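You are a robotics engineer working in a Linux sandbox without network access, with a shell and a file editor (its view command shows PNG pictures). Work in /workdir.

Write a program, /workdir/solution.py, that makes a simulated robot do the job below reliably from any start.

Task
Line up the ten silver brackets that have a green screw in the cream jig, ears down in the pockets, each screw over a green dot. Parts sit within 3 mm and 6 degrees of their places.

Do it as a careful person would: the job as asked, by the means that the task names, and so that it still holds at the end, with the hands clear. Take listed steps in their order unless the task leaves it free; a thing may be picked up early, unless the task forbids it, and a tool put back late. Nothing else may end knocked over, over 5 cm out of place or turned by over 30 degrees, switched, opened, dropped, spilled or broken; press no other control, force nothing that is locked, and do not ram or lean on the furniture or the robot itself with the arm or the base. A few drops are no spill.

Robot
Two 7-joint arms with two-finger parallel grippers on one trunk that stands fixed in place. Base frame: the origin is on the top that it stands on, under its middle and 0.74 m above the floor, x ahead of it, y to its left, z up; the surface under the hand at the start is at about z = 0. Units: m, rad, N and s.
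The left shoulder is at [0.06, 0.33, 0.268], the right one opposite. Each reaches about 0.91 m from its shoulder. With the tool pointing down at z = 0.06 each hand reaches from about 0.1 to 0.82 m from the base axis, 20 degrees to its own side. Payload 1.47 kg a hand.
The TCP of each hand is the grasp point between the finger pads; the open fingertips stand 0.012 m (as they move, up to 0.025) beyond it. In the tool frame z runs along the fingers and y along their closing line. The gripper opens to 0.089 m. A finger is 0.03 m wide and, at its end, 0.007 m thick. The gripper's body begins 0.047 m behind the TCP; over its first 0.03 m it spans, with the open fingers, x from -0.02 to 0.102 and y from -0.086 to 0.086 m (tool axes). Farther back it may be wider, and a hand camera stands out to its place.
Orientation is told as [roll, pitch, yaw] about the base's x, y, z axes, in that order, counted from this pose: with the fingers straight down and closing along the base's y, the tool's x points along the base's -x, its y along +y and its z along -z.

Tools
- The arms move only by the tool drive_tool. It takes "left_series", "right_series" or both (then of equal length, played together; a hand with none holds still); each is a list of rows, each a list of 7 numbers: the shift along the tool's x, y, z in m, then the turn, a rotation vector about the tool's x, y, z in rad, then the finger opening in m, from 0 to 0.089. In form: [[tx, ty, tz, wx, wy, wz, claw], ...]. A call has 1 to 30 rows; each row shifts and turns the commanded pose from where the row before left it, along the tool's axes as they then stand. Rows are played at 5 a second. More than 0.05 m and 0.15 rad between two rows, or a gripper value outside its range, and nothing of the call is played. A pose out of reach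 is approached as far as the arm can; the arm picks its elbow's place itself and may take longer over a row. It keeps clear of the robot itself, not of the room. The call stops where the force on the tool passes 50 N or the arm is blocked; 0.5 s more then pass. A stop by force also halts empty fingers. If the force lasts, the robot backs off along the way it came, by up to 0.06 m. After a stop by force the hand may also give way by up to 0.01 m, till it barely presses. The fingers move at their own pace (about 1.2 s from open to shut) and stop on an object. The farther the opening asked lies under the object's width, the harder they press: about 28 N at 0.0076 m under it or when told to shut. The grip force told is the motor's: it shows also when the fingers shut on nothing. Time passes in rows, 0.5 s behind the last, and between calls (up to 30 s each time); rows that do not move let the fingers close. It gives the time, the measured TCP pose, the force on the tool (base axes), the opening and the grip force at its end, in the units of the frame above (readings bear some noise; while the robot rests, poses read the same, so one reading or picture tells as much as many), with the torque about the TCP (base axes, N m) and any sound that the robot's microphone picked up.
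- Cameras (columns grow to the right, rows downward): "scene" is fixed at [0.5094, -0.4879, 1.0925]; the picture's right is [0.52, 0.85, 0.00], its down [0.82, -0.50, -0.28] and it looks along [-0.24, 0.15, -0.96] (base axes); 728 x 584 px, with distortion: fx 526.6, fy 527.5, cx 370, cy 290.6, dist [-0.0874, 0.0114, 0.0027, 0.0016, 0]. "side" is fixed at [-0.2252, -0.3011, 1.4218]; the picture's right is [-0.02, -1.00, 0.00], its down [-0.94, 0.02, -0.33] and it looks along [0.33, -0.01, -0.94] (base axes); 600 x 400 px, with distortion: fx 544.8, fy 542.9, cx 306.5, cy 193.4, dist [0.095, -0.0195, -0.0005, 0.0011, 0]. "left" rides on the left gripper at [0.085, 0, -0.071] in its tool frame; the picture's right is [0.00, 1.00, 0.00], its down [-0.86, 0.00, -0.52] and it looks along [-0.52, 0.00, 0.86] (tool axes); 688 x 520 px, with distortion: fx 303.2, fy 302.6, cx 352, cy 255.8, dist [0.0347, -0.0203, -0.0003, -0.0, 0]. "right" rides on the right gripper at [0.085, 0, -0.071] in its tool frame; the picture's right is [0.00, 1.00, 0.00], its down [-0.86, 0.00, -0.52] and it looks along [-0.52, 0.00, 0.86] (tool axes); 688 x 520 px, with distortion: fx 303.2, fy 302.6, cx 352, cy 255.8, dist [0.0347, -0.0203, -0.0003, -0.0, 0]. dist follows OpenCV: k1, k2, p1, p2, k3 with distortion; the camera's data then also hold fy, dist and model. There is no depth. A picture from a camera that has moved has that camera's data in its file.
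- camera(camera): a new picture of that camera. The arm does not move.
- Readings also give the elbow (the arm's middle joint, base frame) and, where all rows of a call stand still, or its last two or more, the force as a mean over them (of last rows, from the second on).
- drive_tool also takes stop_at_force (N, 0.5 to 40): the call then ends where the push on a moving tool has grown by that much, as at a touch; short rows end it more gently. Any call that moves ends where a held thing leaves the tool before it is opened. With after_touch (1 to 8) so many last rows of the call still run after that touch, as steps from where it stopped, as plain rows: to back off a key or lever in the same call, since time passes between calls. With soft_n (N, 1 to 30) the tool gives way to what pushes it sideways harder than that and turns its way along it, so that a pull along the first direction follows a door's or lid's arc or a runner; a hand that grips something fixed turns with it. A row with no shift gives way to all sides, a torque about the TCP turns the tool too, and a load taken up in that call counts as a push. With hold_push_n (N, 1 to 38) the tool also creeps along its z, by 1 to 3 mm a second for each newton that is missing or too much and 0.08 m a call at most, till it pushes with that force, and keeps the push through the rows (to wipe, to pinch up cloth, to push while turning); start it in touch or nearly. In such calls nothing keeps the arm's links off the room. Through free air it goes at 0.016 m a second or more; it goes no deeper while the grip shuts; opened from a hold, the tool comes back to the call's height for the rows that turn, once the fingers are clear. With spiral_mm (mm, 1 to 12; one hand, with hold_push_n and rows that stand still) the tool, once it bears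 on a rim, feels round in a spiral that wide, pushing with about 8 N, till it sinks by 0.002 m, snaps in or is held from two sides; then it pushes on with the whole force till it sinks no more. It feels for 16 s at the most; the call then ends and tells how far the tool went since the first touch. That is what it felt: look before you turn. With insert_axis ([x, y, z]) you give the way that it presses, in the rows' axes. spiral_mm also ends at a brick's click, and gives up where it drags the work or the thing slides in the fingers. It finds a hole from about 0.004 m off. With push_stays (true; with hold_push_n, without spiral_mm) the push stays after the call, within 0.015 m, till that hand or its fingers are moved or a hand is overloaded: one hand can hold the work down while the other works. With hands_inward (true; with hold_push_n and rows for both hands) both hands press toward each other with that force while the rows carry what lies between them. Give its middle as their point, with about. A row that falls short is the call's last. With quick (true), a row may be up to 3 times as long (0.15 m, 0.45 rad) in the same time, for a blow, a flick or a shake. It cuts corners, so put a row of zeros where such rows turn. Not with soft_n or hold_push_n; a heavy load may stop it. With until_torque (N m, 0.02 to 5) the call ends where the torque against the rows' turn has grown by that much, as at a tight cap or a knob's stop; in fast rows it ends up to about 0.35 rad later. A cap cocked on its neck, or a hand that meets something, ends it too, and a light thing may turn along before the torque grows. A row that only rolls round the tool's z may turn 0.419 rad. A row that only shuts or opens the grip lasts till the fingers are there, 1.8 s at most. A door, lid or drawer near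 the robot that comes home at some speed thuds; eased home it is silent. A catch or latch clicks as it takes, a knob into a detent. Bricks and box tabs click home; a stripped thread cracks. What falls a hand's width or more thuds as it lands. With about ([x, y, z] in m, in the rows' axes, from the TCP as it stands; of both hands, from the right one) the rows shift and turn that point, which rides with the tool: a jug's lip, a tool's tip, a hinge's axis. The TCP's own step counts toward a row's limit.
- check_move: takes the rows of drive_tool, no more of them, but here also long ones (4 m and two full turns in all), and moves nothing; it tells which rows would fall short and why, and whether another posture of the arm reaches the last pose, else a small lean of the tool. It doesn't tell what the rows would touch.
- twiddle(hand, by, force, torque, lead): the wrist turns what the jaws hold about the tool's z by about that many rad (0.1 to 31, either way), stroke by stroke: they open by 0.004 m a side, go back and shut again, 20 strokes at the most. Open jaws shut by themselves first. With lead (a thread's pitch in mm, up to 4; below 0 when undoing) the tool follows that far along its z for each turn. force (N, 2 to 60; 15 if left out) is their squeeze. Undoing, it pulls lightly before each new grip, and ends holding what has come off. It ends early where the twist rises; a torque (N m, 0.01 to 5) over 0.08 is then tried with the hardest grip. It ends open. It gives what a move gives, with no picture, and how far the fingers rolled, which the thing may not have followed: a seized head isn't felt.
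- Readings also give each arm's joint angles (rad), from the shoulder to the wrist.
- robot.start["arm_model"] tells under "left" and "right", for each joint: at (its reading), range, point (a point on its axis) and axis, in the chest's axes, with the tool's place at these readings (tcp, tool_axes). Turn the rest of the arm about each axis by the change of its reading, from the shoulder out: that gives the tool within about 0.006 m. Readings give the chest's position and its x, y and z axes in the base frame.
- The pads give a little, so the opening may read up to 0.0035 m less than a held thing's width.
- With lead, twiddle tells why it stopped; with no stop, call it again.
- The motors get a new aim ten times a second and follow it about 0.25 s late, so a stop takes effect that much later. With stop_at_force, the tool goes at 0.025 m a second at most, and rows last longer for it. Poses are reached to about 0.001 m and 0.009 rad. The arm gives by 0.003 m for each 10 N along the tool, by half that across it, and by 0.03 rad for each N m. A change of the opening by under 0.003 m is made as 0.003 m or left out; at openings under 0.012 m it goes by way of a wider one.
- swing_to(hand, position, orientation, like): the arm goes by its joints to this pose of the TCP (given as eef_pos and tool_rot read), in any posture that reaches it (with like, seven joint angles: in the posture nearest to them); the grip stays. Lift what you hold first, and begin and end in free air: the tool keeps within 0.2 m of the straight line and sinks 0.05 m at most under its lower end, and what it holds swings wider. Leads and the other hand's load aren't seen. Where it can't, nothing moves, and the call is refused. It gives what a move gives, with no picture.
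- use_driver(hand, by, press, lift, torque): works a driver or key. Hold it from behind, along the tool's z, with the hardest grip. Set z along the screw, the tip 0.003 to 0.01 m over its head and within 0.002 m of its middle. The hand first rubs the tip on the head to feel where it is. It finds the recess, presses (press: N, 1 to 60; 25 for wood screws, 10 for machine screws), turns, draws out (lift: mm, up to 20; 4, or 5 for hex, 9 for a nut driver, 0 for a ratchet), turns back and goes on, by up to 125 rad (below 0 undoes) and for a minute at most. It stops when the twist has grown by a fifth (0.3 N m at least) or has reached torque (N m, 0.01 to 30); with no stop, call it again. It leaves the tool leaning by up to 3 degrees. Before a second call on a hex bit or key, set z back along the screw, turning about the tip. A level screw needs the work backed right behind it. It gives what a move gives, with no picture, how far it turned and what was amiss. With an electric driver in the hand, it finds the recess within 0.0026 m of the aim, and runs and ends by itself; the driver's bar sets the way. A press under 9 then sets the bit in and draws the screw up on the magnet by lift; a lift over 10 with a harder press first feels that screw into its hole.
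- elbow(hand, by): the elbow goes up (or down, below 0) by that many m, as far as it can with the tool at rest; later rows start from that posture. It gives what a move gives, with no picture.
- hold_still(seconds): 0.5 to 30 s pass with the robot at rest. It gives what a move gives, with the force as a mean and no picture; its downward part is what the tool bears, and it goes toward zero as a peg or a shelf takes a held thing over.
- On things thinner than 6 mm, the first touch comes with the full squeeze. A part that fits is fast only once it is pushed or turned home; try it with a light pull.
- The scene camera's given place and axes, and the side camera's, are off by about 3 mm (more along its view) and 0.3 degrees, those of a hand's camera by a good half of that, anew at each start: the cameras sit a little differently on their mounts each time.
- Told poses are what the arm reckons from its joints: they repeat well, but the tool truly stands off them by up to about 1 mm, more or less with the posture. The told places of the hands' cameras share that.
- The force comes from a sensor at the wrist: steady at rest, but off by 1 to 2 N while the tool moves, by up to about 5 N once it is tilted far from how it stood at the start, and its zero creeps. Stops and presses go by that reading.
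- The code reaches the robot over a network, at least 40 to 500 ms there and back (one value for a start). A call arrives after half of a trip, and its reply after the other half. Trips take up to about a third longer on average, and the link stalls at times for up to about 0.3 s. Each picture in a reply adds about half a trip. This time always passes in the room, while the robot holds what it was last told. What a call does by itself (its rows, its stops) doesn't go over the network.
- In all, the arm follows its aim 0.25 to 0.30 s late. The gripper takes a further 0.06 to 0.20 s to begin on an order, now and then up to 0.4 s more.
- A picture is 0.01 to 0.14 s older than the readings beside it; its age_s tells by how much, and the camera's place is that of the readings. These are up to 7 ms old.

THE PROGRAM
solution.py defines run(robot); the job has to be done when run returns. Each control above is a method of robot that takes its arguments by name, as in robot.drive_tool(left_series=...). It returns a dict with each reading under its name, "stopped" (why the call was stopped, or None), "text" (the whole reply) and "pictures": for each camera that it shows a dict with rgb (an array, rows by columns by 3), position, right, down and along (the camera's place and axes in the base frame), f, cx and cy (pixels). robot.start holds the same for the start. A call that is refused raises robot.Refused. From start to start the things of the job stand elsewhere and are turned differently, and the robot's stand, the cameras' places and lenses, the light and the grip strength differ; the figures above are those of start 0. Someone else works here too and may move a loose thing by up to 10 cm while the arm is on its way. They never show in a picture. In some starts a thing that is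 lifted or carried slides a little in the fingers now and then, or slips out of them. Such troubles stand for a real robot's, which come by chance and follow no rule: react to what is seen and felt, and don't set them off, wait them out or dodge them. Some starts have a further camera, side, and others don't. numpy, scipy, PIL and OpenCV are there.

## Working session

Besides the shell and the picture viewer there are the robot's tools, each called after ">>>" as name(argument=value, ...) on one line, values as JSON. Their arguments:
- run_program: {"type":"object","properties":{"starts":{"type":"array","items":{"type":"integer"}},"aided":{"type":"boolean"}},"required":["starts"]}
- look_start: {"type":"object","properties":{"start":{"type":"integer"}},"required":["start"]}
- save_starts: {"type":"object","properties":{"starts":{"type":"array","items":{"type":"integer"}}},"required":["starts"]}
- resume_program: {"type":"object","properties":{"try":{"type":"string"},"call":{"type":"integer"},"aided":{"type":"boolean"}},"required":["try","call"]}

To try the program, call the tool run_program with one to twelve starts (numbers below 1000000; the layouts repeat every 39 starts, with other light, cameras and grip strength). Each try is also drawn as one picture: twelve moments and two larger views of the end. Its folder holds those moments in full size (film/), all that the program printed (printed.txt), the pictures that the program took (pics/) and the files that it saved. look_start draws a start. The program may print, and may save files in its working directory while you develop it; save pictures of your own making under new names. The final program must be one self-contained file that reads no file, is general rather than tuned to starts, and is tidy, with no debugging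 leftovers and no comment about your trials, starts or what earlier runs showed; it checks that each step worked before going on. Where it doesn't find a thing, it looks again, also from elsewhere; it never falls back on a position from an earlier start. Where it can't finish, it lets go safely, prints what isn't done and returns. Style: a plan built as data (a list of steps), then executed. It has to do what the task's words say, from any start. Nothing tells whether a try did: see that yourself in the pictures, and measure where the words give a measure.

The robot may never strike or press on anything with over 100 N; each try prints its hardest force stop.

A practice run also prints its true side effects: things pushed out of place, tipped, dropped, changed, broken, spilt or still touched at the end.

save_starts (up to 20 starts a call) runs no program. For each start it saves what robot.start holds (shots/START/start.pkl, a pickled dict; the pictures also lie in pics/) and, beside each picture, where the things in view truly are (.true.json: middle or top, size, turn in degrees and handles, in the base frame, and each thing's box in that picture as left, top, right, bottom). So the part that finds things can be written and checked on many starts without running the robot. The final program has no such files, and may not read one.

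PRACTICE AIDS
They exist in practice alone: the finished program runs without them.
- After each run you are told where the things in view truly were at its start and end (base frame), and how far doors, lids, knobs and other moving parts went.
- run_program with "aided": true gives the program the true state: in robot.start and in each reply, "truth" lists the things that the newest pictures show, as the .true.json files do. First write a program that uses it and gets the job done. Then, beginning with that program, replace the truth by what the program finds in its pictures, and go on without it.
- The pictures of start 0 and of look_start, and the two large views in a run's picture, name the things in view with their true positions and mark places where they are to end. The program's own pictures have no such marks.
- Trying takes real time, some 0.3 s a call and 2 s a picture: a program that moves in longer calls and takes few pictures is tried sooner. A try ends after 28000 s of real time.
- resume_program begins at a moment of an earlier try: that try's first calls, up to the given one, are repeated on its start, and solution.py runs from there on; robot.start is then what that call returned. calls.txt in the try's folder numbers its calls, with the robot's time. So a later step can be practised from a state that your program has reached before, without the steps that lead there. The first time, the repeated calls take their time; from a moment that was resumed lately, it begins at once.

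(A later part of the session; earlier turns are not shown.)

```bash
cd /workdir && cat build.sh && wc -l src/*.py && cat src/a_head.py src/b_kin.py src/c_body.py src/d_view.py
```

```text
#!/bin/bash
cd /workdir; cat src/[a-y]_*.py > lib.py
if [ -n "$1" ]; then cat lib.py $1 > solution.py; else cp lib.py solution.py; fi
python3 -c "import ast;ast.parse(open('solution.py').read())"
   24 src/a_head.py
  167 src/b_kin.py
   91 src/c_body.py
  128 src/d_view.py
   78 src/e_room.py
  130 src/f_paths.py
   88 src/g_rig.py
  111 src/h_jig.py
  153 src/i_bracket.py
   84 src/m_mover.py
   94 src/n_grips.py
  240 src/p_job.py
   39 src/x_plan.py
 1427 total
"""Line up the ten screw-bearing brackets in the cream jig.

The program surveys the table with its cameras, calibrates each hand camera on
the jig's green dots, and then carries one bracket after another into a pocket.
All motion is planned against a model of the arms, the mast, the walls and the
standing leaflets. Lengths are in m, angles in rad, poses are 4 x 4 matrices.
"""
from dataclasses import dataclass, field
from functools import cached_property

import cv2
import numpy as np
from scipy import ndimage
from scipy.optimize import least_squares
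from scipy.spatial.transform import Rotation

HANDS = ("left", "right")
OTHER = {"left": "right", "right": "left"}


class StepFailed(Exception):
    """A step did not work; the message says what was seen or felt."""


# ---------------------------------------------------------------- geometry

def pose(position=(0, 0, 0), rotvec=(0, 0, 0)):
    matrix = np.eye(4)
    matrix[:3, :3] = Rotation.from_rotvec(rotvec).as_matrix()
    matrix[:3, 3] = position
    return matrix


def flat_pose(x, y, z, yaw):
    return pose((x, y, z), (0, 0, yaw))


def apply(matrix, points):
    return np.asarray(points) @ matrix[:3, :3].T + matrix[:3, 3]


def inverse(matrix):
    return np.linalg.inv(matrix)


def rotvec_of(rotation):
    return Rotation.from_matrix(rotation).as_rotvec()


def yaw_of(matrix):
    return np.arctan2(matrix[1, 0], matrix[0, 0])


def raised(matrix, height):
    return pose((0, 0, height)) @ matrix


def gap(a, b):
    """Distance and angle between two poses."""
    return np.linalg.norm(a[:3, 3] - b[:3, 3]), np.linalg.norm(rotvec_of(a[:3, :3].T @ b[:3, :3]))


def blend(a, b, share):
    turn = rotvec_of(a[:3, :3].T @ b[:3, :3])
    result = a @ pose(rotvec=share * turn)
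    result[:3, 3] = a[:3, 3] + share * (b[:3, 3] - a[:3, 3])
    return result


def unit(vectors):
    return vectors / np.maximum(np.linalg.norm(vectors, axis=-1, keepdims=True), 1e-12)


# -------------------------------------------------------------- kinematics

FINGERS_DOWN = np.diag([-1.0, 1.0, -1.0, 1.0])
MIRROR = np.diag([1.0, -1.0, 1.0, 1.0])  # the left arm is the right arm's mirror image
RIGHT_SHOULDER = np.array([0.06, -0.33, 0.268])
UPPER_ARM, ELBOW_IN, ELBOW_OUT, FOREARM, WRIST, HAND_LENGTH = 0.293, 0.0525, 0.0775, 0.3425, 0.076, 0.2467
LINKS = ((0, 0, 0), (-1, 0, 0), (1, 0, UPPER_ARM), (1, ELBOW_IN, 0), (1, ELBOW_OUT, FOREARM),
         (1, 0, 0), (-1, WRIST, HAND_LENGTH))  # quarter turns about x, shift along x, shift along z
JOINT_MIN = np.array([-3.054, -2.024, -3.054, -0.052, -3.054, -1.658, -3.054])
JOINT_MAX = np.array([3.054, 2.059, 3.054, 3.159, 3.054, 3.106, 3.054])
QUARTER_X = np.array([[1.0, 0, 0], [0, 0, -1], [0, 1, 0]])


def turns_about_z(angles):
    matrices = np.zeros((len(angles), 3, 3))
    matrices[:, 0, 0] = matrices[:, 1, 1] = np.cos(angles)
    matrices[:, 1, 0] = np.sin(angles)
    matrices[:, 0, 1] = -np.sin(angles)
    matrices[:, 2, 2] = 1
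    return matrices


def link_frames(hand, postures):
    """Frames of the seven links for each posture; the last one is the tool's."""
    angles = np.array(postures, float, ndmin=2)
    angles[:, 3] = np.pi - angles[:, 3]
    frame = pose(RIGHT_SHOULDER) if hand == "right" else MIRROR @ pose(RIGHT_SHOULDER)
    frames = np.empty((len(angles), 7, 4, 4))
    for joint, (quarters, along_x, along_z) in enumerate(LINKS):
        twist = np.linalg.matrix_power(QUARTER_X, quarters % 4)
        step = np.zeros((len(angles), 4, 4))
        step[:, :3, :3] = twist @ turns_about_z(angles[:, joint])
        step[:, :3, 3] = twist @ (along_x, 0, along_z)
        step[:, 3, 3] = 1
        frame = frames[:, joint] = frame @ step
    if hand == "left":
        frames[:, 6] = frames[:, 6] @ MIRROR
    return frames


def tool_pose(hand, posture):
    return link_frames(hand, posture)[0, 6]


def within_limits(postures, margin):
    return ((postures > JOINT_MIN + margin) & (postures < JOINT_MAX - margin)).all(axis=-1)


def postures_for(hand, tool, samples=240, margin=0.1):
    """All postures that put the tool at a pose, sampled over the last joint."""
    if hand == "left":
        tool = MIRROR @ tool @ MIRROR
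    q7 = np.linspace(JOINT_MIN[6], JOINT_MAX[6], samples)
    wrist_axes = tool[:3, :3] @ turns_about_z(-q7) @ QUARTER_X
    reach = tool[:3, 3] - HAND_LENGTH * tool[:3, 2] - WRIST * wrist_axes[:, :, 0] - RIGHT_SHOULDER
    a = ELBOW_IN * ELBOW_OUT - UPPER_ARM * FOREARM
    b = ELBOW_IN * FOREARM + UPPER_ARM * ELBOW_OUT
    squares = ELBOW_IN ** 2 + UPPER_ARM ** 2 + ELBOW_OUT ** 2 + FOREARM ** 2
    stretch = ((reach ** 2).sum(axis=1) - squares) / (2 * np.hypot(a, b))
    bend = np.arctan2(b, a) - np.arccos(np.clip(stretch, -1, 1))
    cos, sin, zero = np.cos(bend), np.sin(bend), np.zeros(samples)
    line = unit(np.stack([ELBOW_IN + ELBOW_OUT * cos + FOREARM * sin, zero,
                          UPPER_ARM + ELBOW_OUT * sin - FOREARM * cos], axis=1))
    forearm = np.stack([sin, zero, -cos], axis=1)
    along = (forearm * line).sum(axis=1)
    aside = unit(forearm - along[:, None] * line)
    local = np.stack([line, aside, np.cross(line, aside)], axis=1)

    # The arm swivels about the shoulder-wrist line till the forearm is square to joint 6.
    reach = unit(reach)
    lean = (reach * wrist_axes[:, :, 2]).sum(axis=1)
    first = unit(wrist_axes[:, :, 2] - lean[:, None] * reach)
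    swivel_cos = -along * lean / np.sqrt(np.maximum((1 - along ** 2) * (1 - lean ** 2), 1e-12))
    swivel_sin = np.sqrt(np.clip(1 - swivel_cos ** 2, 0, 1))
    solvable = (np.abs(stretch) < 0.995) & (np.abs(swivel_cos) < 1)
    found = []
    for side in (1, -1):
        out = swivel_cos[:, None] * first + side * swivel_sin[:, None] * np.cross(reach, first)
        upper = np.stack([reach, out, np.cross(reach, out)], axis=2) @ local
        rest = np.swapaxes(upper @ QUARTER_X @ turns_about_z(bend) @ QUARTER_X, 1, 2) @ wrist_axes
        q5, q6 = np.arctan2(rest[:, 0, 2], -rest[:, 1, 2]), np.arctan2(rest[:, 2, 0], rest[:, 2, 1])
        for flip in (1, -1):
            q1 = np.arctan2(flip * upper[:, 1, 2], flip * upper[:, 0, 2])
            q2 = flip * np.arccos(np.clip(upper[:, 2, 2], -1, 1))
            q3 = np.arctan2(flip * upper[:, 2, 1], -flip * upper[:, 2, 0])
            found.append(np.stack([q1, q2, q3, np.pi - bend, q5, q6, q7], axis=1)[solvable])
    found = np.vstack(found)
    return found[within_limits(found, margin)]


def step_toward(hand, postures, tool):
    """One least-motion step of each posture toward a tool pose, and the error before it."""
    frames = link_frames(hand, postures)
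    now = frames[:, 6]
    signs = np.array([1, 1, 1, -1, 1, 1, 1]) * (1 if hand == "right" else -1)
    axes = frames[:, :, :3, 2] * signs[:, None]
    jacobian = np.concatenate([np.cross(axes, now[:, None, :3, 3] - frames[:, :, :3, 3]), axes], axis=2)
    error = np.hstack([tool[..., :3, 3] - now[:, :3, 3],
                       rotvec_of(tool[..., :3, :3] @ np.swapaxes(now[:, :3, :3], 1, 2))])
    normal = np.swapaxes(jacobian, 1, 2) @ jacobian + 1e-5 * np.eye(6)
    change = (jacobian @ np.linalg.solve(normal, error[:, :, None]))[:, :, 0]
    return postures + change, np.abs(error).max(axis=1)


def follow(hand, postures, start, end):
    """Postures that the arm passes when it is driven along a line, and which ones get there."""
    distance, angle = gap(start, end)
    count = 1 + int(max(distance / 0.012, angle / 0.08))
    postures = np.array(postures, float, ndmin=2)
    track = [postures]
    for share in list(np.arange(1, count + 1) / count) + [1, 1]:
        postures, error = step_toward(hand, postures, blend(start, end, share))
        track.append(postures)
    track = np.stack(track, axis=1)
    smooth = np.abs(np.diff(track, axis=1)).max(axis=(1, 2)) < 0.25
    return track, smooth & (error < 1e-3) & within_limits(track[:, 1:], 0.03).all(axis=1)


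# ------------------------------------------------------ shapes of the robot

def both_sides(*spheres):
    return [(x, side * y, z, radius) for x, y, z, radius in spheres for side in (1, -1)]


LINK_SPHERES = (  # x, y, z, radius in each link's frame
    [(0, 0, -0.08, 0.055), (0, 0, -0.04, 0.055), (0, 0, 0, 0.058), (0, 0.04, 0, 0.058)],
    [(0, 0, 0.068, 0.058), (0, -0.055, 0.075, 0.055), (0, -0.105, 0.065, 0.058),
     (0, -0.105, 0.01, 0.055), (0, -0.15, 0, 0.05), (0, -0.195, 0, 0.048)],
    [(0.005, 0.005, -0.06, 0.048), (0.03, 0.02, -0.025, 0.05), (0.0525, 0.025, 0, 0.052),
     (0.0525, -0.02, 0, 0.052)],
    [(0, 0, 0.068, 0.054), (0.04, -0.042, 0.07, 0.05), (0.075, -0.082, 0.06, 0.052),
     (0.0775, -0.085, 0.005, 0.052), (0.0775, -0.13, 0, 0.05), (0.0775, -0.175, 0, 0.05)],
    [(0, 0.005, -0.14, 0.047), (0, 0.04, -0.1, 0.04), (0, 0.06, -0.055, 0.04), (0, 0.055, 0, 0.045)],
    [(0, 0, 0.015, 0.05), (0.04, 0.005, 0.005, 0.052), (0.076, 0, 0, 0.048), (0.076, 0.04, 0, 0.046),
     (0.076, 0.08, 0, 0.046)],
    [(0.091, 0, -0.081, 0.022), (0.062, 0, -0.102, 0.012), (0.003, 0, -0.066, 0.028)]
    + both_sides((0, 0.042, -0.165, 0.016), (0, 0.018, -0.125, 0.042), (0, 0.025, -0.09, 0.036),
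                 (0.003, 0.033, -0.066, 0.028), (-0.04, 0.01, -0.087, 0.02), (-0.04, 0.01, -0.108, 0.02)),
)
FINGER_SPHERES = both_sides(  # with the fingers wide open
    (0, 0.068, -0.065, 0.02), (0, 0.058, -0.042, 0.018), (0.007, 0.05, -0.02, 0.011), (-0.007, 0.05, -0.02, 0.011),
    (0.009, 0.048, 0.004, 0.009), (-0.009, 0.048, 0.004, 0.009))
SPHERES = np.array([sphere for link in LINK_SPHERES for sphere in link] + FINGER_SPHERES)
RADII = SPHERES[:, 3]
SPHERE_LINK = np.array([n for n, link in enumerate(LINK_SPHERES) for _ in link] + [6] * len(FINGER_SPHERES))
IS_FINGER = np.arange(len(SPHERES)) >= len(SPHERES) - len(FINGER_SPHERES)
WIDE_OPEN = 0.089
FINGER_HALF_WIDTH = 0.015
MAST_SPHERES = np.array(
    [(0, 0, z, 0.052) for z in (0.01, 0.04, 0.065)]
    + both_sides(*[(x, 0.012, 0.098, 0.024) for x in np.arange(-0.11, 0.06, 0.0275)])
    + [(0.016 - 0.22 * z, 0, z, 0.03) for z in np.arange(0.13, 0.76, 0.035)]
    + [(-0.11, 0, 0.82, 0.1)])
BASE_SPHERES = np.array(both_sides(
    (0.06, 0.33, 0, 0.066), (0, 0.33, 0.03, 0.04), *[(0.06, 0.33, z, 0.055) for z in np.arange(0.03, 0.16, 0.03)]))
BRACKET_SPHERES = np.array(both_sides((0.046, 0.009, 0.004, 0.009), (-0.046, 0.009, 0.004, 0.009)))


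def tip_length(opening):
    """How far the fingertips stand beyond the TCP; the fingers swing forward as they shut."""
    return np.sqrt(0.055 ** 2 - (opening / 2 - 0.009) ** 2) - 0.03


def sphere_centres(frames, opening):
    local = SPHERES[:, :3].copy()
    local[IS_FINGER, 1] -= np.sign(local[IS_FINGER, 1]) * (WIDE_OPEN - opening) / 2
    local[IS_FINGER, 2] += tip_length(opening) - tip_length(WIDE_OPEN)
    frames = frames[:, SPHERE_LINK]
    return np.einsum("nsij,sj->nsi", frames[:, :, :3, :3], local) + frames[:, :, :3, 3]


def finger_boxes(opening):
    """Boxes in the tool's frame that hide things from the hand's own camera."""
    pad, tip = opening / 2, tip_length(opening)
    boxes = [((-0.03, -0.06, -0.1), (0.03, 0.06, -0.044))]
    for inner, outer, back, front, half in ((pad - 0.001, pad + 0.009, tip - 0.02, tip + 0.001, 0.016),
                                            (pad - 0.001, pad + 0.016, tip - 0.06, tip - 0.012, 0.017),
                                            (pad, pad + 0.045, tip - 0.1, tip - 0.04, 0.016)):
        boxes += [((-half, inner, back), (half, outer, front)), ((-half, -outer, back), (half, -inner, front))]
    return np.array(boxes)


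def hidden_by_boxes(eye, points, boxes):
    """Whether the line from the eye to each point passes through one of the boxes."""
    rays = points - eye
    rays = np.where(np.abs(rays) < 1e-9, 1e-9, rays)[:, None, None, :]
    shares = (boxes - eye) / rays
    enter, leave = shares.min(axis=2).max(axis=2), shares.max(axis=2).min(axis=2)
    return ((enter < leave) & (enter < 1) & (leave > 0)).any(axis=1)


def hidden_by_spheres(eye, rays, spheres):
    """Whether each unit ray from the eye meets one of the spheres."""
    distances = np.linalg.norm(spheres[:, :3] - eye, axis=1)
    reach = np.sqrt(np.maximum(distances ** 2 - spheres[:, 3] ** 2, 0))
    return (rays @ (spheres[:, :3] - eye).T > reach).any(axis=1)


def arm_spheres(hand, posture, opening=WIDE_OPEN):
    return np.column_stack([sphere_centres(link_frames(hand, posture), opening)[0], RADII])


def sphere_gaps(centres, radii, other_centres, other_radii):
    """Gaps between all spheres of one set and all of another, for each posture."""
    squares = ((centres ** 2).sum(axis=-1)[..., :, None] + (other_centres ** 2).sum(axis=-1)[..., None, :]
               - 2 * centres @ np.swapaxes(other_centres, -1, -2))
    return np.sqrt(np.maximum(squares, 0)) - radii[:, None] - other_radii


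# ----------------------------------------------------------------- pictures

@dataclass
class View:
    """One picture with its camera; for a hand's camera also the hand's state."""
    rgb: np.ndarray
    camera: np.ndarray
    matrix: np.ndarray
    distortion: np.ndarray
    hand: str = None
    tool: np.ndarray = None
    opening: float = WIDE_OPEN
    covered: np.ndarray = None

    @classmethod
    def of(cls, picture):
        camera = pose(picture["position"])
        camera[:3, :3] = Rotation.from_matrix(
            np.array([picture["right"], picture["down"], picture["along"]]).T).as_matrix()
        matrix = np.array([[picture["f"], 0, picture["cx"]], [0, picture.get("fy", picture["f"]), picture["cy"]],
                           [0, 0, 1]])
        rgb = np.asarray(picture["rgb"], np.float32)
        return cls(rgb, camera, matrix, np.array(picture.get("dist", np.zeros(5)), float))

    @property
    def eye(self):
        return self.camera[:3, 3]

    def project(self, points, camera=None):
        """Pixels of points in the base frame; those far out of view get negative ones."""
        local = apply(inverse(self.camera if camera is None else camera), points)
        depth = np.maximum(local[..., 2], 1e-6)
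        x, y = local[..., 0] / depth, local[..., 1] / depth
        k1, k2, p1, p2, k3 = self.distortion
        r2 = x * x + y * y
        radial = 1 + r2 * (k1 + r2 * (k2 + r2 * k3))
        bent = np.stack([x * radial + 2 * p1 * x * y + p2 * (r2 + 2 * x * x),
                         y * radial + p1 * (r2 + 2 * y * y) + 2 * p2 * x * y], axis=-1)
        return np.where(r2[..., None] < 2.4, bent * np.diag(self.matrix)[:2] + self.matrix[:2, 2], -100.0)

    def rays(self, pixels):
        flat = cv2.undistortPoints(np.array(pixels, float).reshape(-1, 1, 2), self.matrix, self.distortion)[:, 0]
        return unit(np.column_stack([flat, np.ones(len(flat))]) @ self.camera[:3, :3].T)

    def on_plane(self, pixels, height):
        """Points at a given height that these pixels show."""
        rays = self.rays(pixels)
        return self.eye + rays * ((height - self.eye[2]) / np.minimum(rays[:, 2:], -1e-6))

    def cover(self, spheres):
        """Mark the pixels in which the robot's arms and mast stand."""
        rows, columns = self.rgb.shape[:2]
        coarse = np.stack(np.meshgrid(np.arange(2, columns, 4), np.arange(2, rows, 4)), axis=-1)
        hidden = hidden_by_spheres(self.eye, self.rays(coarse), spheres).reshape(coarse.shape[:2])
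        self.covered = cv2.resize(hidden.astype(np.float32), (columns, rows))

    def shows(self, points):
        """Whether points lie in the picture and clear of the robot."""
        pixels = self.project(points)
        rows, columns = self.rgb.shape[:2]
        shown = ((pixels >= 3) & (pixels < (columns - 4, rows - 4))).all(axis=-1) & (sample(self.covered, pixels) < 0.5)
        if self.hand:
            to_tool = inverse(self.tool)
            shown[shown] = ~hidden_by_boxes(apply(to_tool, self.eye), apply(to_tool, points[shown]),
                                            finger_boxes(self.opening))
        return shown

    def pixel_size(self, points):
        """Length on a level surface that one pixel covers at these points, taken both ways."""
        here = self.project(points)
        along_x, along_y = (self.project(points + step) - here for step in ((1e-4, 0, 0), (0, 1e-4, 0)))
        area = np.abs(along_x[..., 0] * along_y[..., 1] - along_x[..., 1] * along_y[..., 0])
        return 1e-4 / np.sqrt(np.maximum(area, 1e-12))

    @cached_property
    def smooth(self):
        return cv2.GaussianBlur(self.rgb, (0, 0), 0.6)

    @cached_property
    def not_blue(self):
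        """0 where a pixel has the table's blue, 1 where it has not."""
        red, _, blue = np.moveaxis(self.smooth, 2, 0)
        return np.clip((0.52 - (blue - red) / (blue + red + 8)) / 0.3, 0, 1)

    @cached_property
    def greenness(self):
        """Above 0.5 on the green of dots and screws, near 0 on metal, jig and table."""
        red, green, blue = np.moveaxis(self.smooth, 2, 0)
        return np.clip((green - 0.65 * red - 0.35 * blue) / (red + green + blue + 30) / 0.15, 0, 1)

    @cached_property
    def edge_tensor(self):
        """Products of the colour gradients, relative to the brightness around."""
        scale = 8 * (cv2.GaussianBlur(self.rgb.mean(axis=2), (0, 0), 2) + 15)[..., None]
        across, down = (cv2.Sobel(self.smooth, cv2.CV_32F, *order) / scale for order in ((1, 0), (0, 1)))
        return np.dstack([(across * across).mean(axis=2), (across * down).mean(axis=2), (down * down).mean(axis=2)])

    def edge_strength(self, pixels, normals):
        """0 to 1 for how clear an edge with the given normal lies at each pixel."""
        xx, xy, yy = np.moveaxis(sample(self.edge_tensor, pixels), -1, 0)
        x, y = normals.T
        slope = np.sqrt(np.maximum((x * x - y * y) * (xx - yy) + 4 * x * y * xy, 0))
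        return slope / (slope + 0.05)

    def nearest_edges(self, pixels, normals, reach):
        """Offset along each normal to the clearest edge within reach, and that edge's strength."""
        steps = np.arange(-reach - 1, reach + 1.1, 0.5)
        profiles = self.edge_strength(pixels + steps[:, None, None] * normals, normals)
        peaks, each = profiles[2:-2].argmax(axis=0) + 2, np.arange(len(pixels))
        before, top, after = (profiles[peaks + shift, each] for shift in (-2, 0, 2))
        shift = np.clip((after - before) / np.maximum(2 * (2 * top - before - after), 1e-6), -0.5, 0.5)
        return steps[peaks] + shift, top * (top >= np.maximum(before, after))


def sample(image, pixels):
    """Image values at fractional pixels, given as an array of any shape that ends in 2."""
    count = pixels.size // 2
    padded = np.zeros((count // 1024 + 1, 1024, 2), np.float32)
    padded.reshape(-1, 2)[:count] = pixels.reshape(-1, 2)
    values = cv2.remap(image, padded, None, cv2.INTER_LINEAR, borderMode=cv2.BORDER_REPLICATE)
    return values.reshape(-1, *image.shape[2:])[:count].reshape(pixels.shape[:-1] + image.shape[2:])


def plane_grid(low, high, step, height):
    x, y = np.meshgrid(np.arange(low[0], high[0], step), np.arange(low[1], high[1], step), indexing="ij")
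    return np.stack([x, y, np.full_like(x, height)], axis=-1)
```

```bash
cd /workdir && cat src/e_room.py src/f_paths.py src/g_rig.py
```

```text
# ----------------------------------------------------------------- the room

CELL = 0.005
LEAFLET_HEIGHT, LEAFLET_DEPTH = 0.265, 0.193
CLUTTER_HEIGHT = 0.028
REAR_LIMIT = -0.33


def without_specks(mask, width):
    size = 2 * round(width / CELL / 2) + 1
    return ndimage.maximum_filter(ndimage.minimum_filter(mask, size), size)


class Room:
    """A map of the blue table. Walls stand where it ends, and leaflets lean against the far one."""

    def __init__(self):
        self.cells = plane_grid((-0.2, -1.2), (1.1, 1.2), CELL, 0)
        self.x, self.y = self.cells[:, 0, 0], self.cells[0, :, 1]
        self.weight = np.zeros(self.cells.shape[:2])
        self.blueness = np.zeros(self.cells.shape[:2])
        self.right, self.left, self.far = self.y[0], self.y[-1], self.x[-1]
        self.leaflets = np.zeros((0, 3))

    def add(self, view):
        """Blend a picture into the map; newer and closer pictures count for more."""
        shown = unit(view.eye - self.cells)[..., 2] > 0.45
        shown[shown] = view.shows(self.cells[shown])
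        points = self.cells[shown]
        pixels = view.project(points)
        blue = (sample(view.not_blue, pixels) < 0.3) & (sample(view.smooth, pixels)[:, 2] > 30)
        weight = view.pixel_size(points) ** -2
        self.weight[shown] = 0.7 * self.weight[shown] + weight
        self.blueness[shown] += (blue - self.blueness[shown]) * weight / self.weight[shown]

    def find_walls_and_leaflets(self):
        table = (self.blueness > 0.5) & (self.x > 0.1)[:, None]
        rows = np.flatnonzero(table.sum(axis=1) * CELL > 0.06)
        columns = np.flatnonzero(table.sum(axis=0) * CELL > 0.06)
        if len(rows) == 0 or len(columns) == 0:
            raise StepFailed("no picture shows the blue table")
        self.far, self.right = self.x[rows[-1]], self.y[columns[0]]
        past_left = self.weight[rows[0]:rows[-1], columns[-1] + 4:columns[-1] + 12] > 0
        self.left = self.y[columns[-1]] if past_left.size and past_left.mean() > 0.7 else self.y[-1]

        solid = self.blueness[:rows[-1] - 5] < 0.3
        solid[:, :columns[0] + 3] = False
        depth = np.cumprod(without_specks(solid, 0.13)[::-1], axis=0).sum(axis=0)
        fronts = np.maximum(self.x[len(solid) - 1] - CELL * depth, self.far - LEAFLET_DEPTH - 0.04)
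        runs, count = ndimage.label(depth > 0)
        strips = [strip for run in range(1, count + 1) for strip in
                  np.array_split(np.flatnonzero(runs == run), 1 + int((runs == run).sum() * CELL / 0.11))]
        self.leaflets = np.array([(fronts[strip].min(), self.y[strip[0]] - CELL, self.y[strip[-1]] + CELL)
                                  for strip in strips]).reshape(-1, 3)

    def wall_distance(self, points):
        x, y = points[..., 0], points[..., 1]
        return np.minimum.reduce([self.far - x, y - self.right, self.left - y, x - REAR_LIMIT])

    def leaflet_distance(self, points):
        """Signed distance to the wedges that rise from each leaflet's front edge."""
        front, right, left = self.leaflets.T
        x, y, z = (points[..., axis, None] for axis in range(3))
        over_slope = ((front - x) * LEAFLET_HEIGHT + z * LEAFLET_DEPTH) / np.hypot(LEAFLET_HEIGHT, LEAFLET_DEPTH)
        before = np.maximum(np.maximum(over_slope, z - LEAFLET_HEIGHT), front - x)
        beside = np.maximum(right - y, y - left)
        distances = np.where(beside > 0, np.hypot(np.maximum(before, 0), beside), before)
        return distances.min(axis=-1, initial=1.0)

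    def clutter(self):
        """Points that fill the low things on the table which are bulkier than a bracket."""
        points = self.cells[without_specks((self.blueness < 0.5) & (self.weight > 0), 0.02)]
        return np.vstack([points + (0, 0, height) for height in (0.008, 0.02)])

    def free_radius(self):
        return ndimage.distance_transform_edt(~without_specks(self.blueness < 0.5, 0.01)) * CELL


# ------------------------------------------------------------ path planning

TRANSIT_MARGIN = 0.015
JOINT_WEIGHTS = np.array([1, 1, 1, 1, 0.7, 0.7, 0.25])
SELF_PAIRS = ((SPHERE_LINK >= 4, SPHERE_LINK <= 1, 0.02),
              (SPHERE_LINK == 6, (SPHERE_LINK >= 2) & (SPHERE_LINK <= 4), 0.015))


def effort(a, b):
    return np.linalg.norm((a - b) * JOINT_WEIGHTS, axis=-1)


def between(a, b, step=0.03):
    return np.linspace(a, b, 2 + int(effort(a, b) / step))


@dataclass
class Planner:
    """Tests and finds paths for one arm while the other stands still."""
    room: Room
    hand: str
    other_arm: np.ndarray
    opening: float
    load: np.ndarray = None  # pose of a held bracket in the tool's frame

    def clearance(self, postures, in_transit=True):
        """Least gap of each posture to anything, less the margin that this thing calls for."""
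        frames = link_frames(self.hand, postures)
        centres = sphere_centres(frames, self.opening)
        gaps = [sphere_gaps(centres[:, a], RADII[a], centres[:, b], RADII[b]) - margin for a, b, margin in SELF_PAIRS]
        radii, is_tip, far_out = RADII, IS_FINGER, SPHERE_LINK >= 3
        if self.load is not None:
            ears = apply(self.load, BRACKET_SPHERES[:, :3]) @ np.swapaxes(frames[:, 6, :3, :3], 1, 2)
            centres = np.concatenate([centres, ears + frames[:, 6, None, :3, 3]], axis=1)
            radii = np.append(radii, BRACKET_SPHERES[:, 3])
            is_tip, far_out = (np.append(mask, [True] * len(BRACKET_SPHERES)) for mask in (is_tip, far_out))
        base_margins = np.where(is_tip, 0.026, 0.018)
        base_margins[len(RADII):] = 0
        heights = centres[..., 2] - radii - CLUTTER_HEIGHT
        gaps += [
            self.room.wall_distance(centres) - radii - 0.018,
            self.room.leaflet_distance(centres) - radii - 0.006,
            heights + 0.008 * is_tip if in_transit else heights[:, ~is_tip],
            sphere_gaps(centres[:, far_out], (radii + base_margins)[far_out], BASE_SPHERES[:, :3], BASE_SPHERES[:, 3]),
            sphere_gaps(centres, radii, MAST_SPHERES[:, :3], MAST_SPHERES[:, 3]) - 0.002,
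            sphere_gaps(centres, radii, self.other_arm[:, :3], self.other_arm[:, 3]) - 0.03]
        return np.min([values.reshape(len(frames), -1).min(axis=1) for values in gaps], axis=0)

    def stances(self, tool):
        """Clear postures for a tool pose in free air, and their clearances."""
        postures = postures_for(self.hand, tool)
        if len(postures) == 0:
            return postures, np.zeros(0)
        clearances = self.clearance(postures)
        return postures[clearances > 0], clearances[clearances > 0]

    def descents(self, postures, top, bottom):
        """Least clearance on the straight way down from each posture; negative where it can't be driven."""
        track, reached = follow(self.hand, postures, top, bottom)
        track = track[:, ::-2]
        clearances = self.clearance(track.reshape(-1, 7), in_transit=False).reshape(track.shape[:2]).min(axis=1)
        return np.where(reached, clearances, -1.0)

    def route(self, start, goal, random, patience=600):
        """Waypoints from one posture to another, or None. A load is kept low and level if that can be."""
        ends = np.array([start, goal])
        at_ends = self.clearance(ends) - 0.002

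        def clear(a, b):
            postures = between(a, b)
            near_ends = (at_ends + 0.03 * effort(postures[:, None], ends)).min(axis=1)
            return (self.clearance(postures) >= np.minimum(near_ends, TRANSIT_MARGIN)).all()

        def passable(path):
            return within_limits(np.array(path[1:-1]).reshape(-1, 7), 0.08).all() and all(map(clear, path, path[1:]))

        detours = (start + goal) / 2 + random.normal(size=(60, 7)) * np.linspace(0.05, 0.6, 60)[:, None]
        paths = [[start, goal]] + [[start, via, goal] for via in detours]
        if self.load is not None:
            for path in filter(None, map(self.levelled, paths)):
                if passable(path):
                    return path
        return next(filter(passable, paths), None) or grown_path(start, goal, clear, random, patience)

    def levelled(self, path):
        """The path bent so that the load stays as high and as upright as at its ends, or None."""
        postures = np.vstack([between(a, b, 0.35)[:-1] for a, b in zip(path, path[1:])] + [path[-1]])
        first, last = link_frames(self.hand, [path[0], path[-1]])[:, 6] @ self.load
        heights = np.linspace(first[2, 3], last[2, 3], len(postures))
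        for _ in range(6):
            loads = link_frames(self.hand, postures)[:, 6] @ self.load
            goals = np.array([flat_pose(*load[:2, 3], height, yaw_of(load)) for load, height in zip(loads, heights)])
            postures, error = step_toward(self.hand, postures, goals @ inverse(self.load))
        postures[0], postures[-1] = path[0], path[-1]
        if error[1:-1].max(initial=0) < 0.002 and effort(postures[1:], postures[:-1]).max() < 0.7:
            return list(postures)
        return None


def grown_path(start, goal, clear, random, patience):
    """Two random trees grown toward each other; the path between them is then cut short."""
    trees = [[[start]], [[goal]]]

    def extend(tree, target):
        branch = min(tree, key=lambda path: effort(path[-1], target))
        share = min(1, 0.5 / max(effort(branch[-1], target), 1e-9))
        step = branch[-1] + share * (target - branch[-1])
        if not clear(branch[-1], step):
            return None
        tree.append(branch + [step])
        return tree[-1]

    for turn in range(patience):
        target = start + random.random() * (goal - start) + random.normal(size=7) * random.uniform(0.2, 1.5)
        grown = met = extend(trees[turn % 2], np.clip(target, JOINT_MIN + 0.1, JOINT_MAX - 0.1))
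        while met:
            met = extend(trees[1 - turn % 2], grown[-1])
            if met and effort(met[-1], grown[-1]) < 1e-6:
                path = grown + met[-2::-1]
                return cut_short(path[::-1] if turn % 2 else path, clear)
    return None


def cut_short(path, clear):
    if len(path) <= 2:
        return path
    farthest = next((n for n in range(len(path) - 1, 1, -1) if clear(path[0], path[n])), 1)
    return [path[0]] + cut_short(path[farthest:], clear)


# ---------------------------------------------------------------- the robot

class Rig:
    """The robot's controls in terms of poses, with its latest readings."""

    def __init__(self, robot):
        self.robot = robot
        self.readings = robot.start
        self.told_mount = {hand: inverse(self.tool(hand)) @ View.of(robot.start["pictures"][hand]).camera
                           for hand in HANDS}
        self.mount = dict(self.told_mount)
        self.asked_opening = {hand: WIDE_OPEN for hand in HANDS}

    def tool(self, hand):
        turn = Rotation.from_euler("xyz", self.readings[hand + "_tool_rot"]).as_rotvec()
        return pose(self.readings[hand + "_eef_pos"], turn) @ FINGERS_DOWN

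    def posture(self, hand):
        return np.array(self.readings[hand + "_joint angles"], float)

    def opening(self, hand):
        return self.readings[hand + "_width"]

    def holds(self, hand):
        """Whether something keeps the fingers from shutting as far as asked."""
        return self.opening(hand) > self.asked_opening[hand] + 0.004

    def settle(self):
        self.readings = self.robot.hold_still(seconds=0.5)

    def spheres(self, hand):
        return arm_spheres(hand, self.posture(hand), self.opening(hand))

    def sight_blockers(self, camera, spheres=None):
        """The robot's spheres that a camera can have in view; its own hand is left out."""
        arms = [self.spheres(hand) for hand in HANDS if hand != camera]
        if camera in HANDS:
            arms.append((self.spheres(camera) if spheres is None else spheres)[SPHERE_LINK <= 4])
        return np.vstack(arms + [MAST_SPHERES, BASE_SPHERES])

    def view_of(self, camera, picture):
        view = View.of(picture)
        if camera in HANDS:
            view.hand, view.tool, view.opening = camera, self.tool(camera), self.opening(camera)
            view.camera = view.tool @ self.mount[camera]
        view.cover(self.sight_blockers(camera))
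        return view

    def look(self, camera):
        self.settle()
        return self.view_of(camera, self.robot.camera(camera=camera)["pictures"][camera])

    def play(self, hand, rows, **options):
        """Play rows for one hand; returns why they were stopped, or None."""
        try:
            self.readings = self.robot.drive_tool(**{hand + "_series": rows}, **options)
        except self.robot.Refused as refusal:
            raise StepFailed(f"a move of the {hand} hand was refused: {refusal}") from refusal
        return self.readings["stopped"]

    def drive(self, hand, goal, stride=0.02, **options):
        """Drive the tool along a straight line to a pose."""
        start = self.tool(hand)
        distance, angle = gap(start, goal)
        count = min(30, 1 + int(max(distance / stride, angle / 0.1)))
        poses = [blend(start, goal, share) for share in np.linspace(0, 1, count + 1)]
        steps = [inverse(a) @ b for a, b in zip(poses, poses[1:])]
        rows = [[*map(float, step[:3, 3]), *map(float, rotvec_of(step[:3, :3])), self.asked_opening[hand]]
                for step in steps]
        return self.play(hand, rows, **options)

    def set_opening(self, hand, opening):
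        if opening != self.asked_opening[hand]:
            self.asked_opening[hand] = opening
            self.play(hand, [[0, 0, 0, 0, 0, 0, opening]])

    def swing(self, hand, posture):
        """Go by the joints to a nearby posture; returns whether the arm went and was not stopped."""
        tool = tool_pose(hand, posture)
        angles = Rotation.from_matrix((tool @ FINGERS_DOWN)[:3, :3]).as_euler("xyz")
        try:
            self.readings = self.robot.swing_to(hand=hand, position=tool[:3, 3].tolist(),
                                                orientation=angles.tolist(), like=posture.tolist())
        except self.robot.Refused:
            return False
        return not self.readings["stopped"]
```

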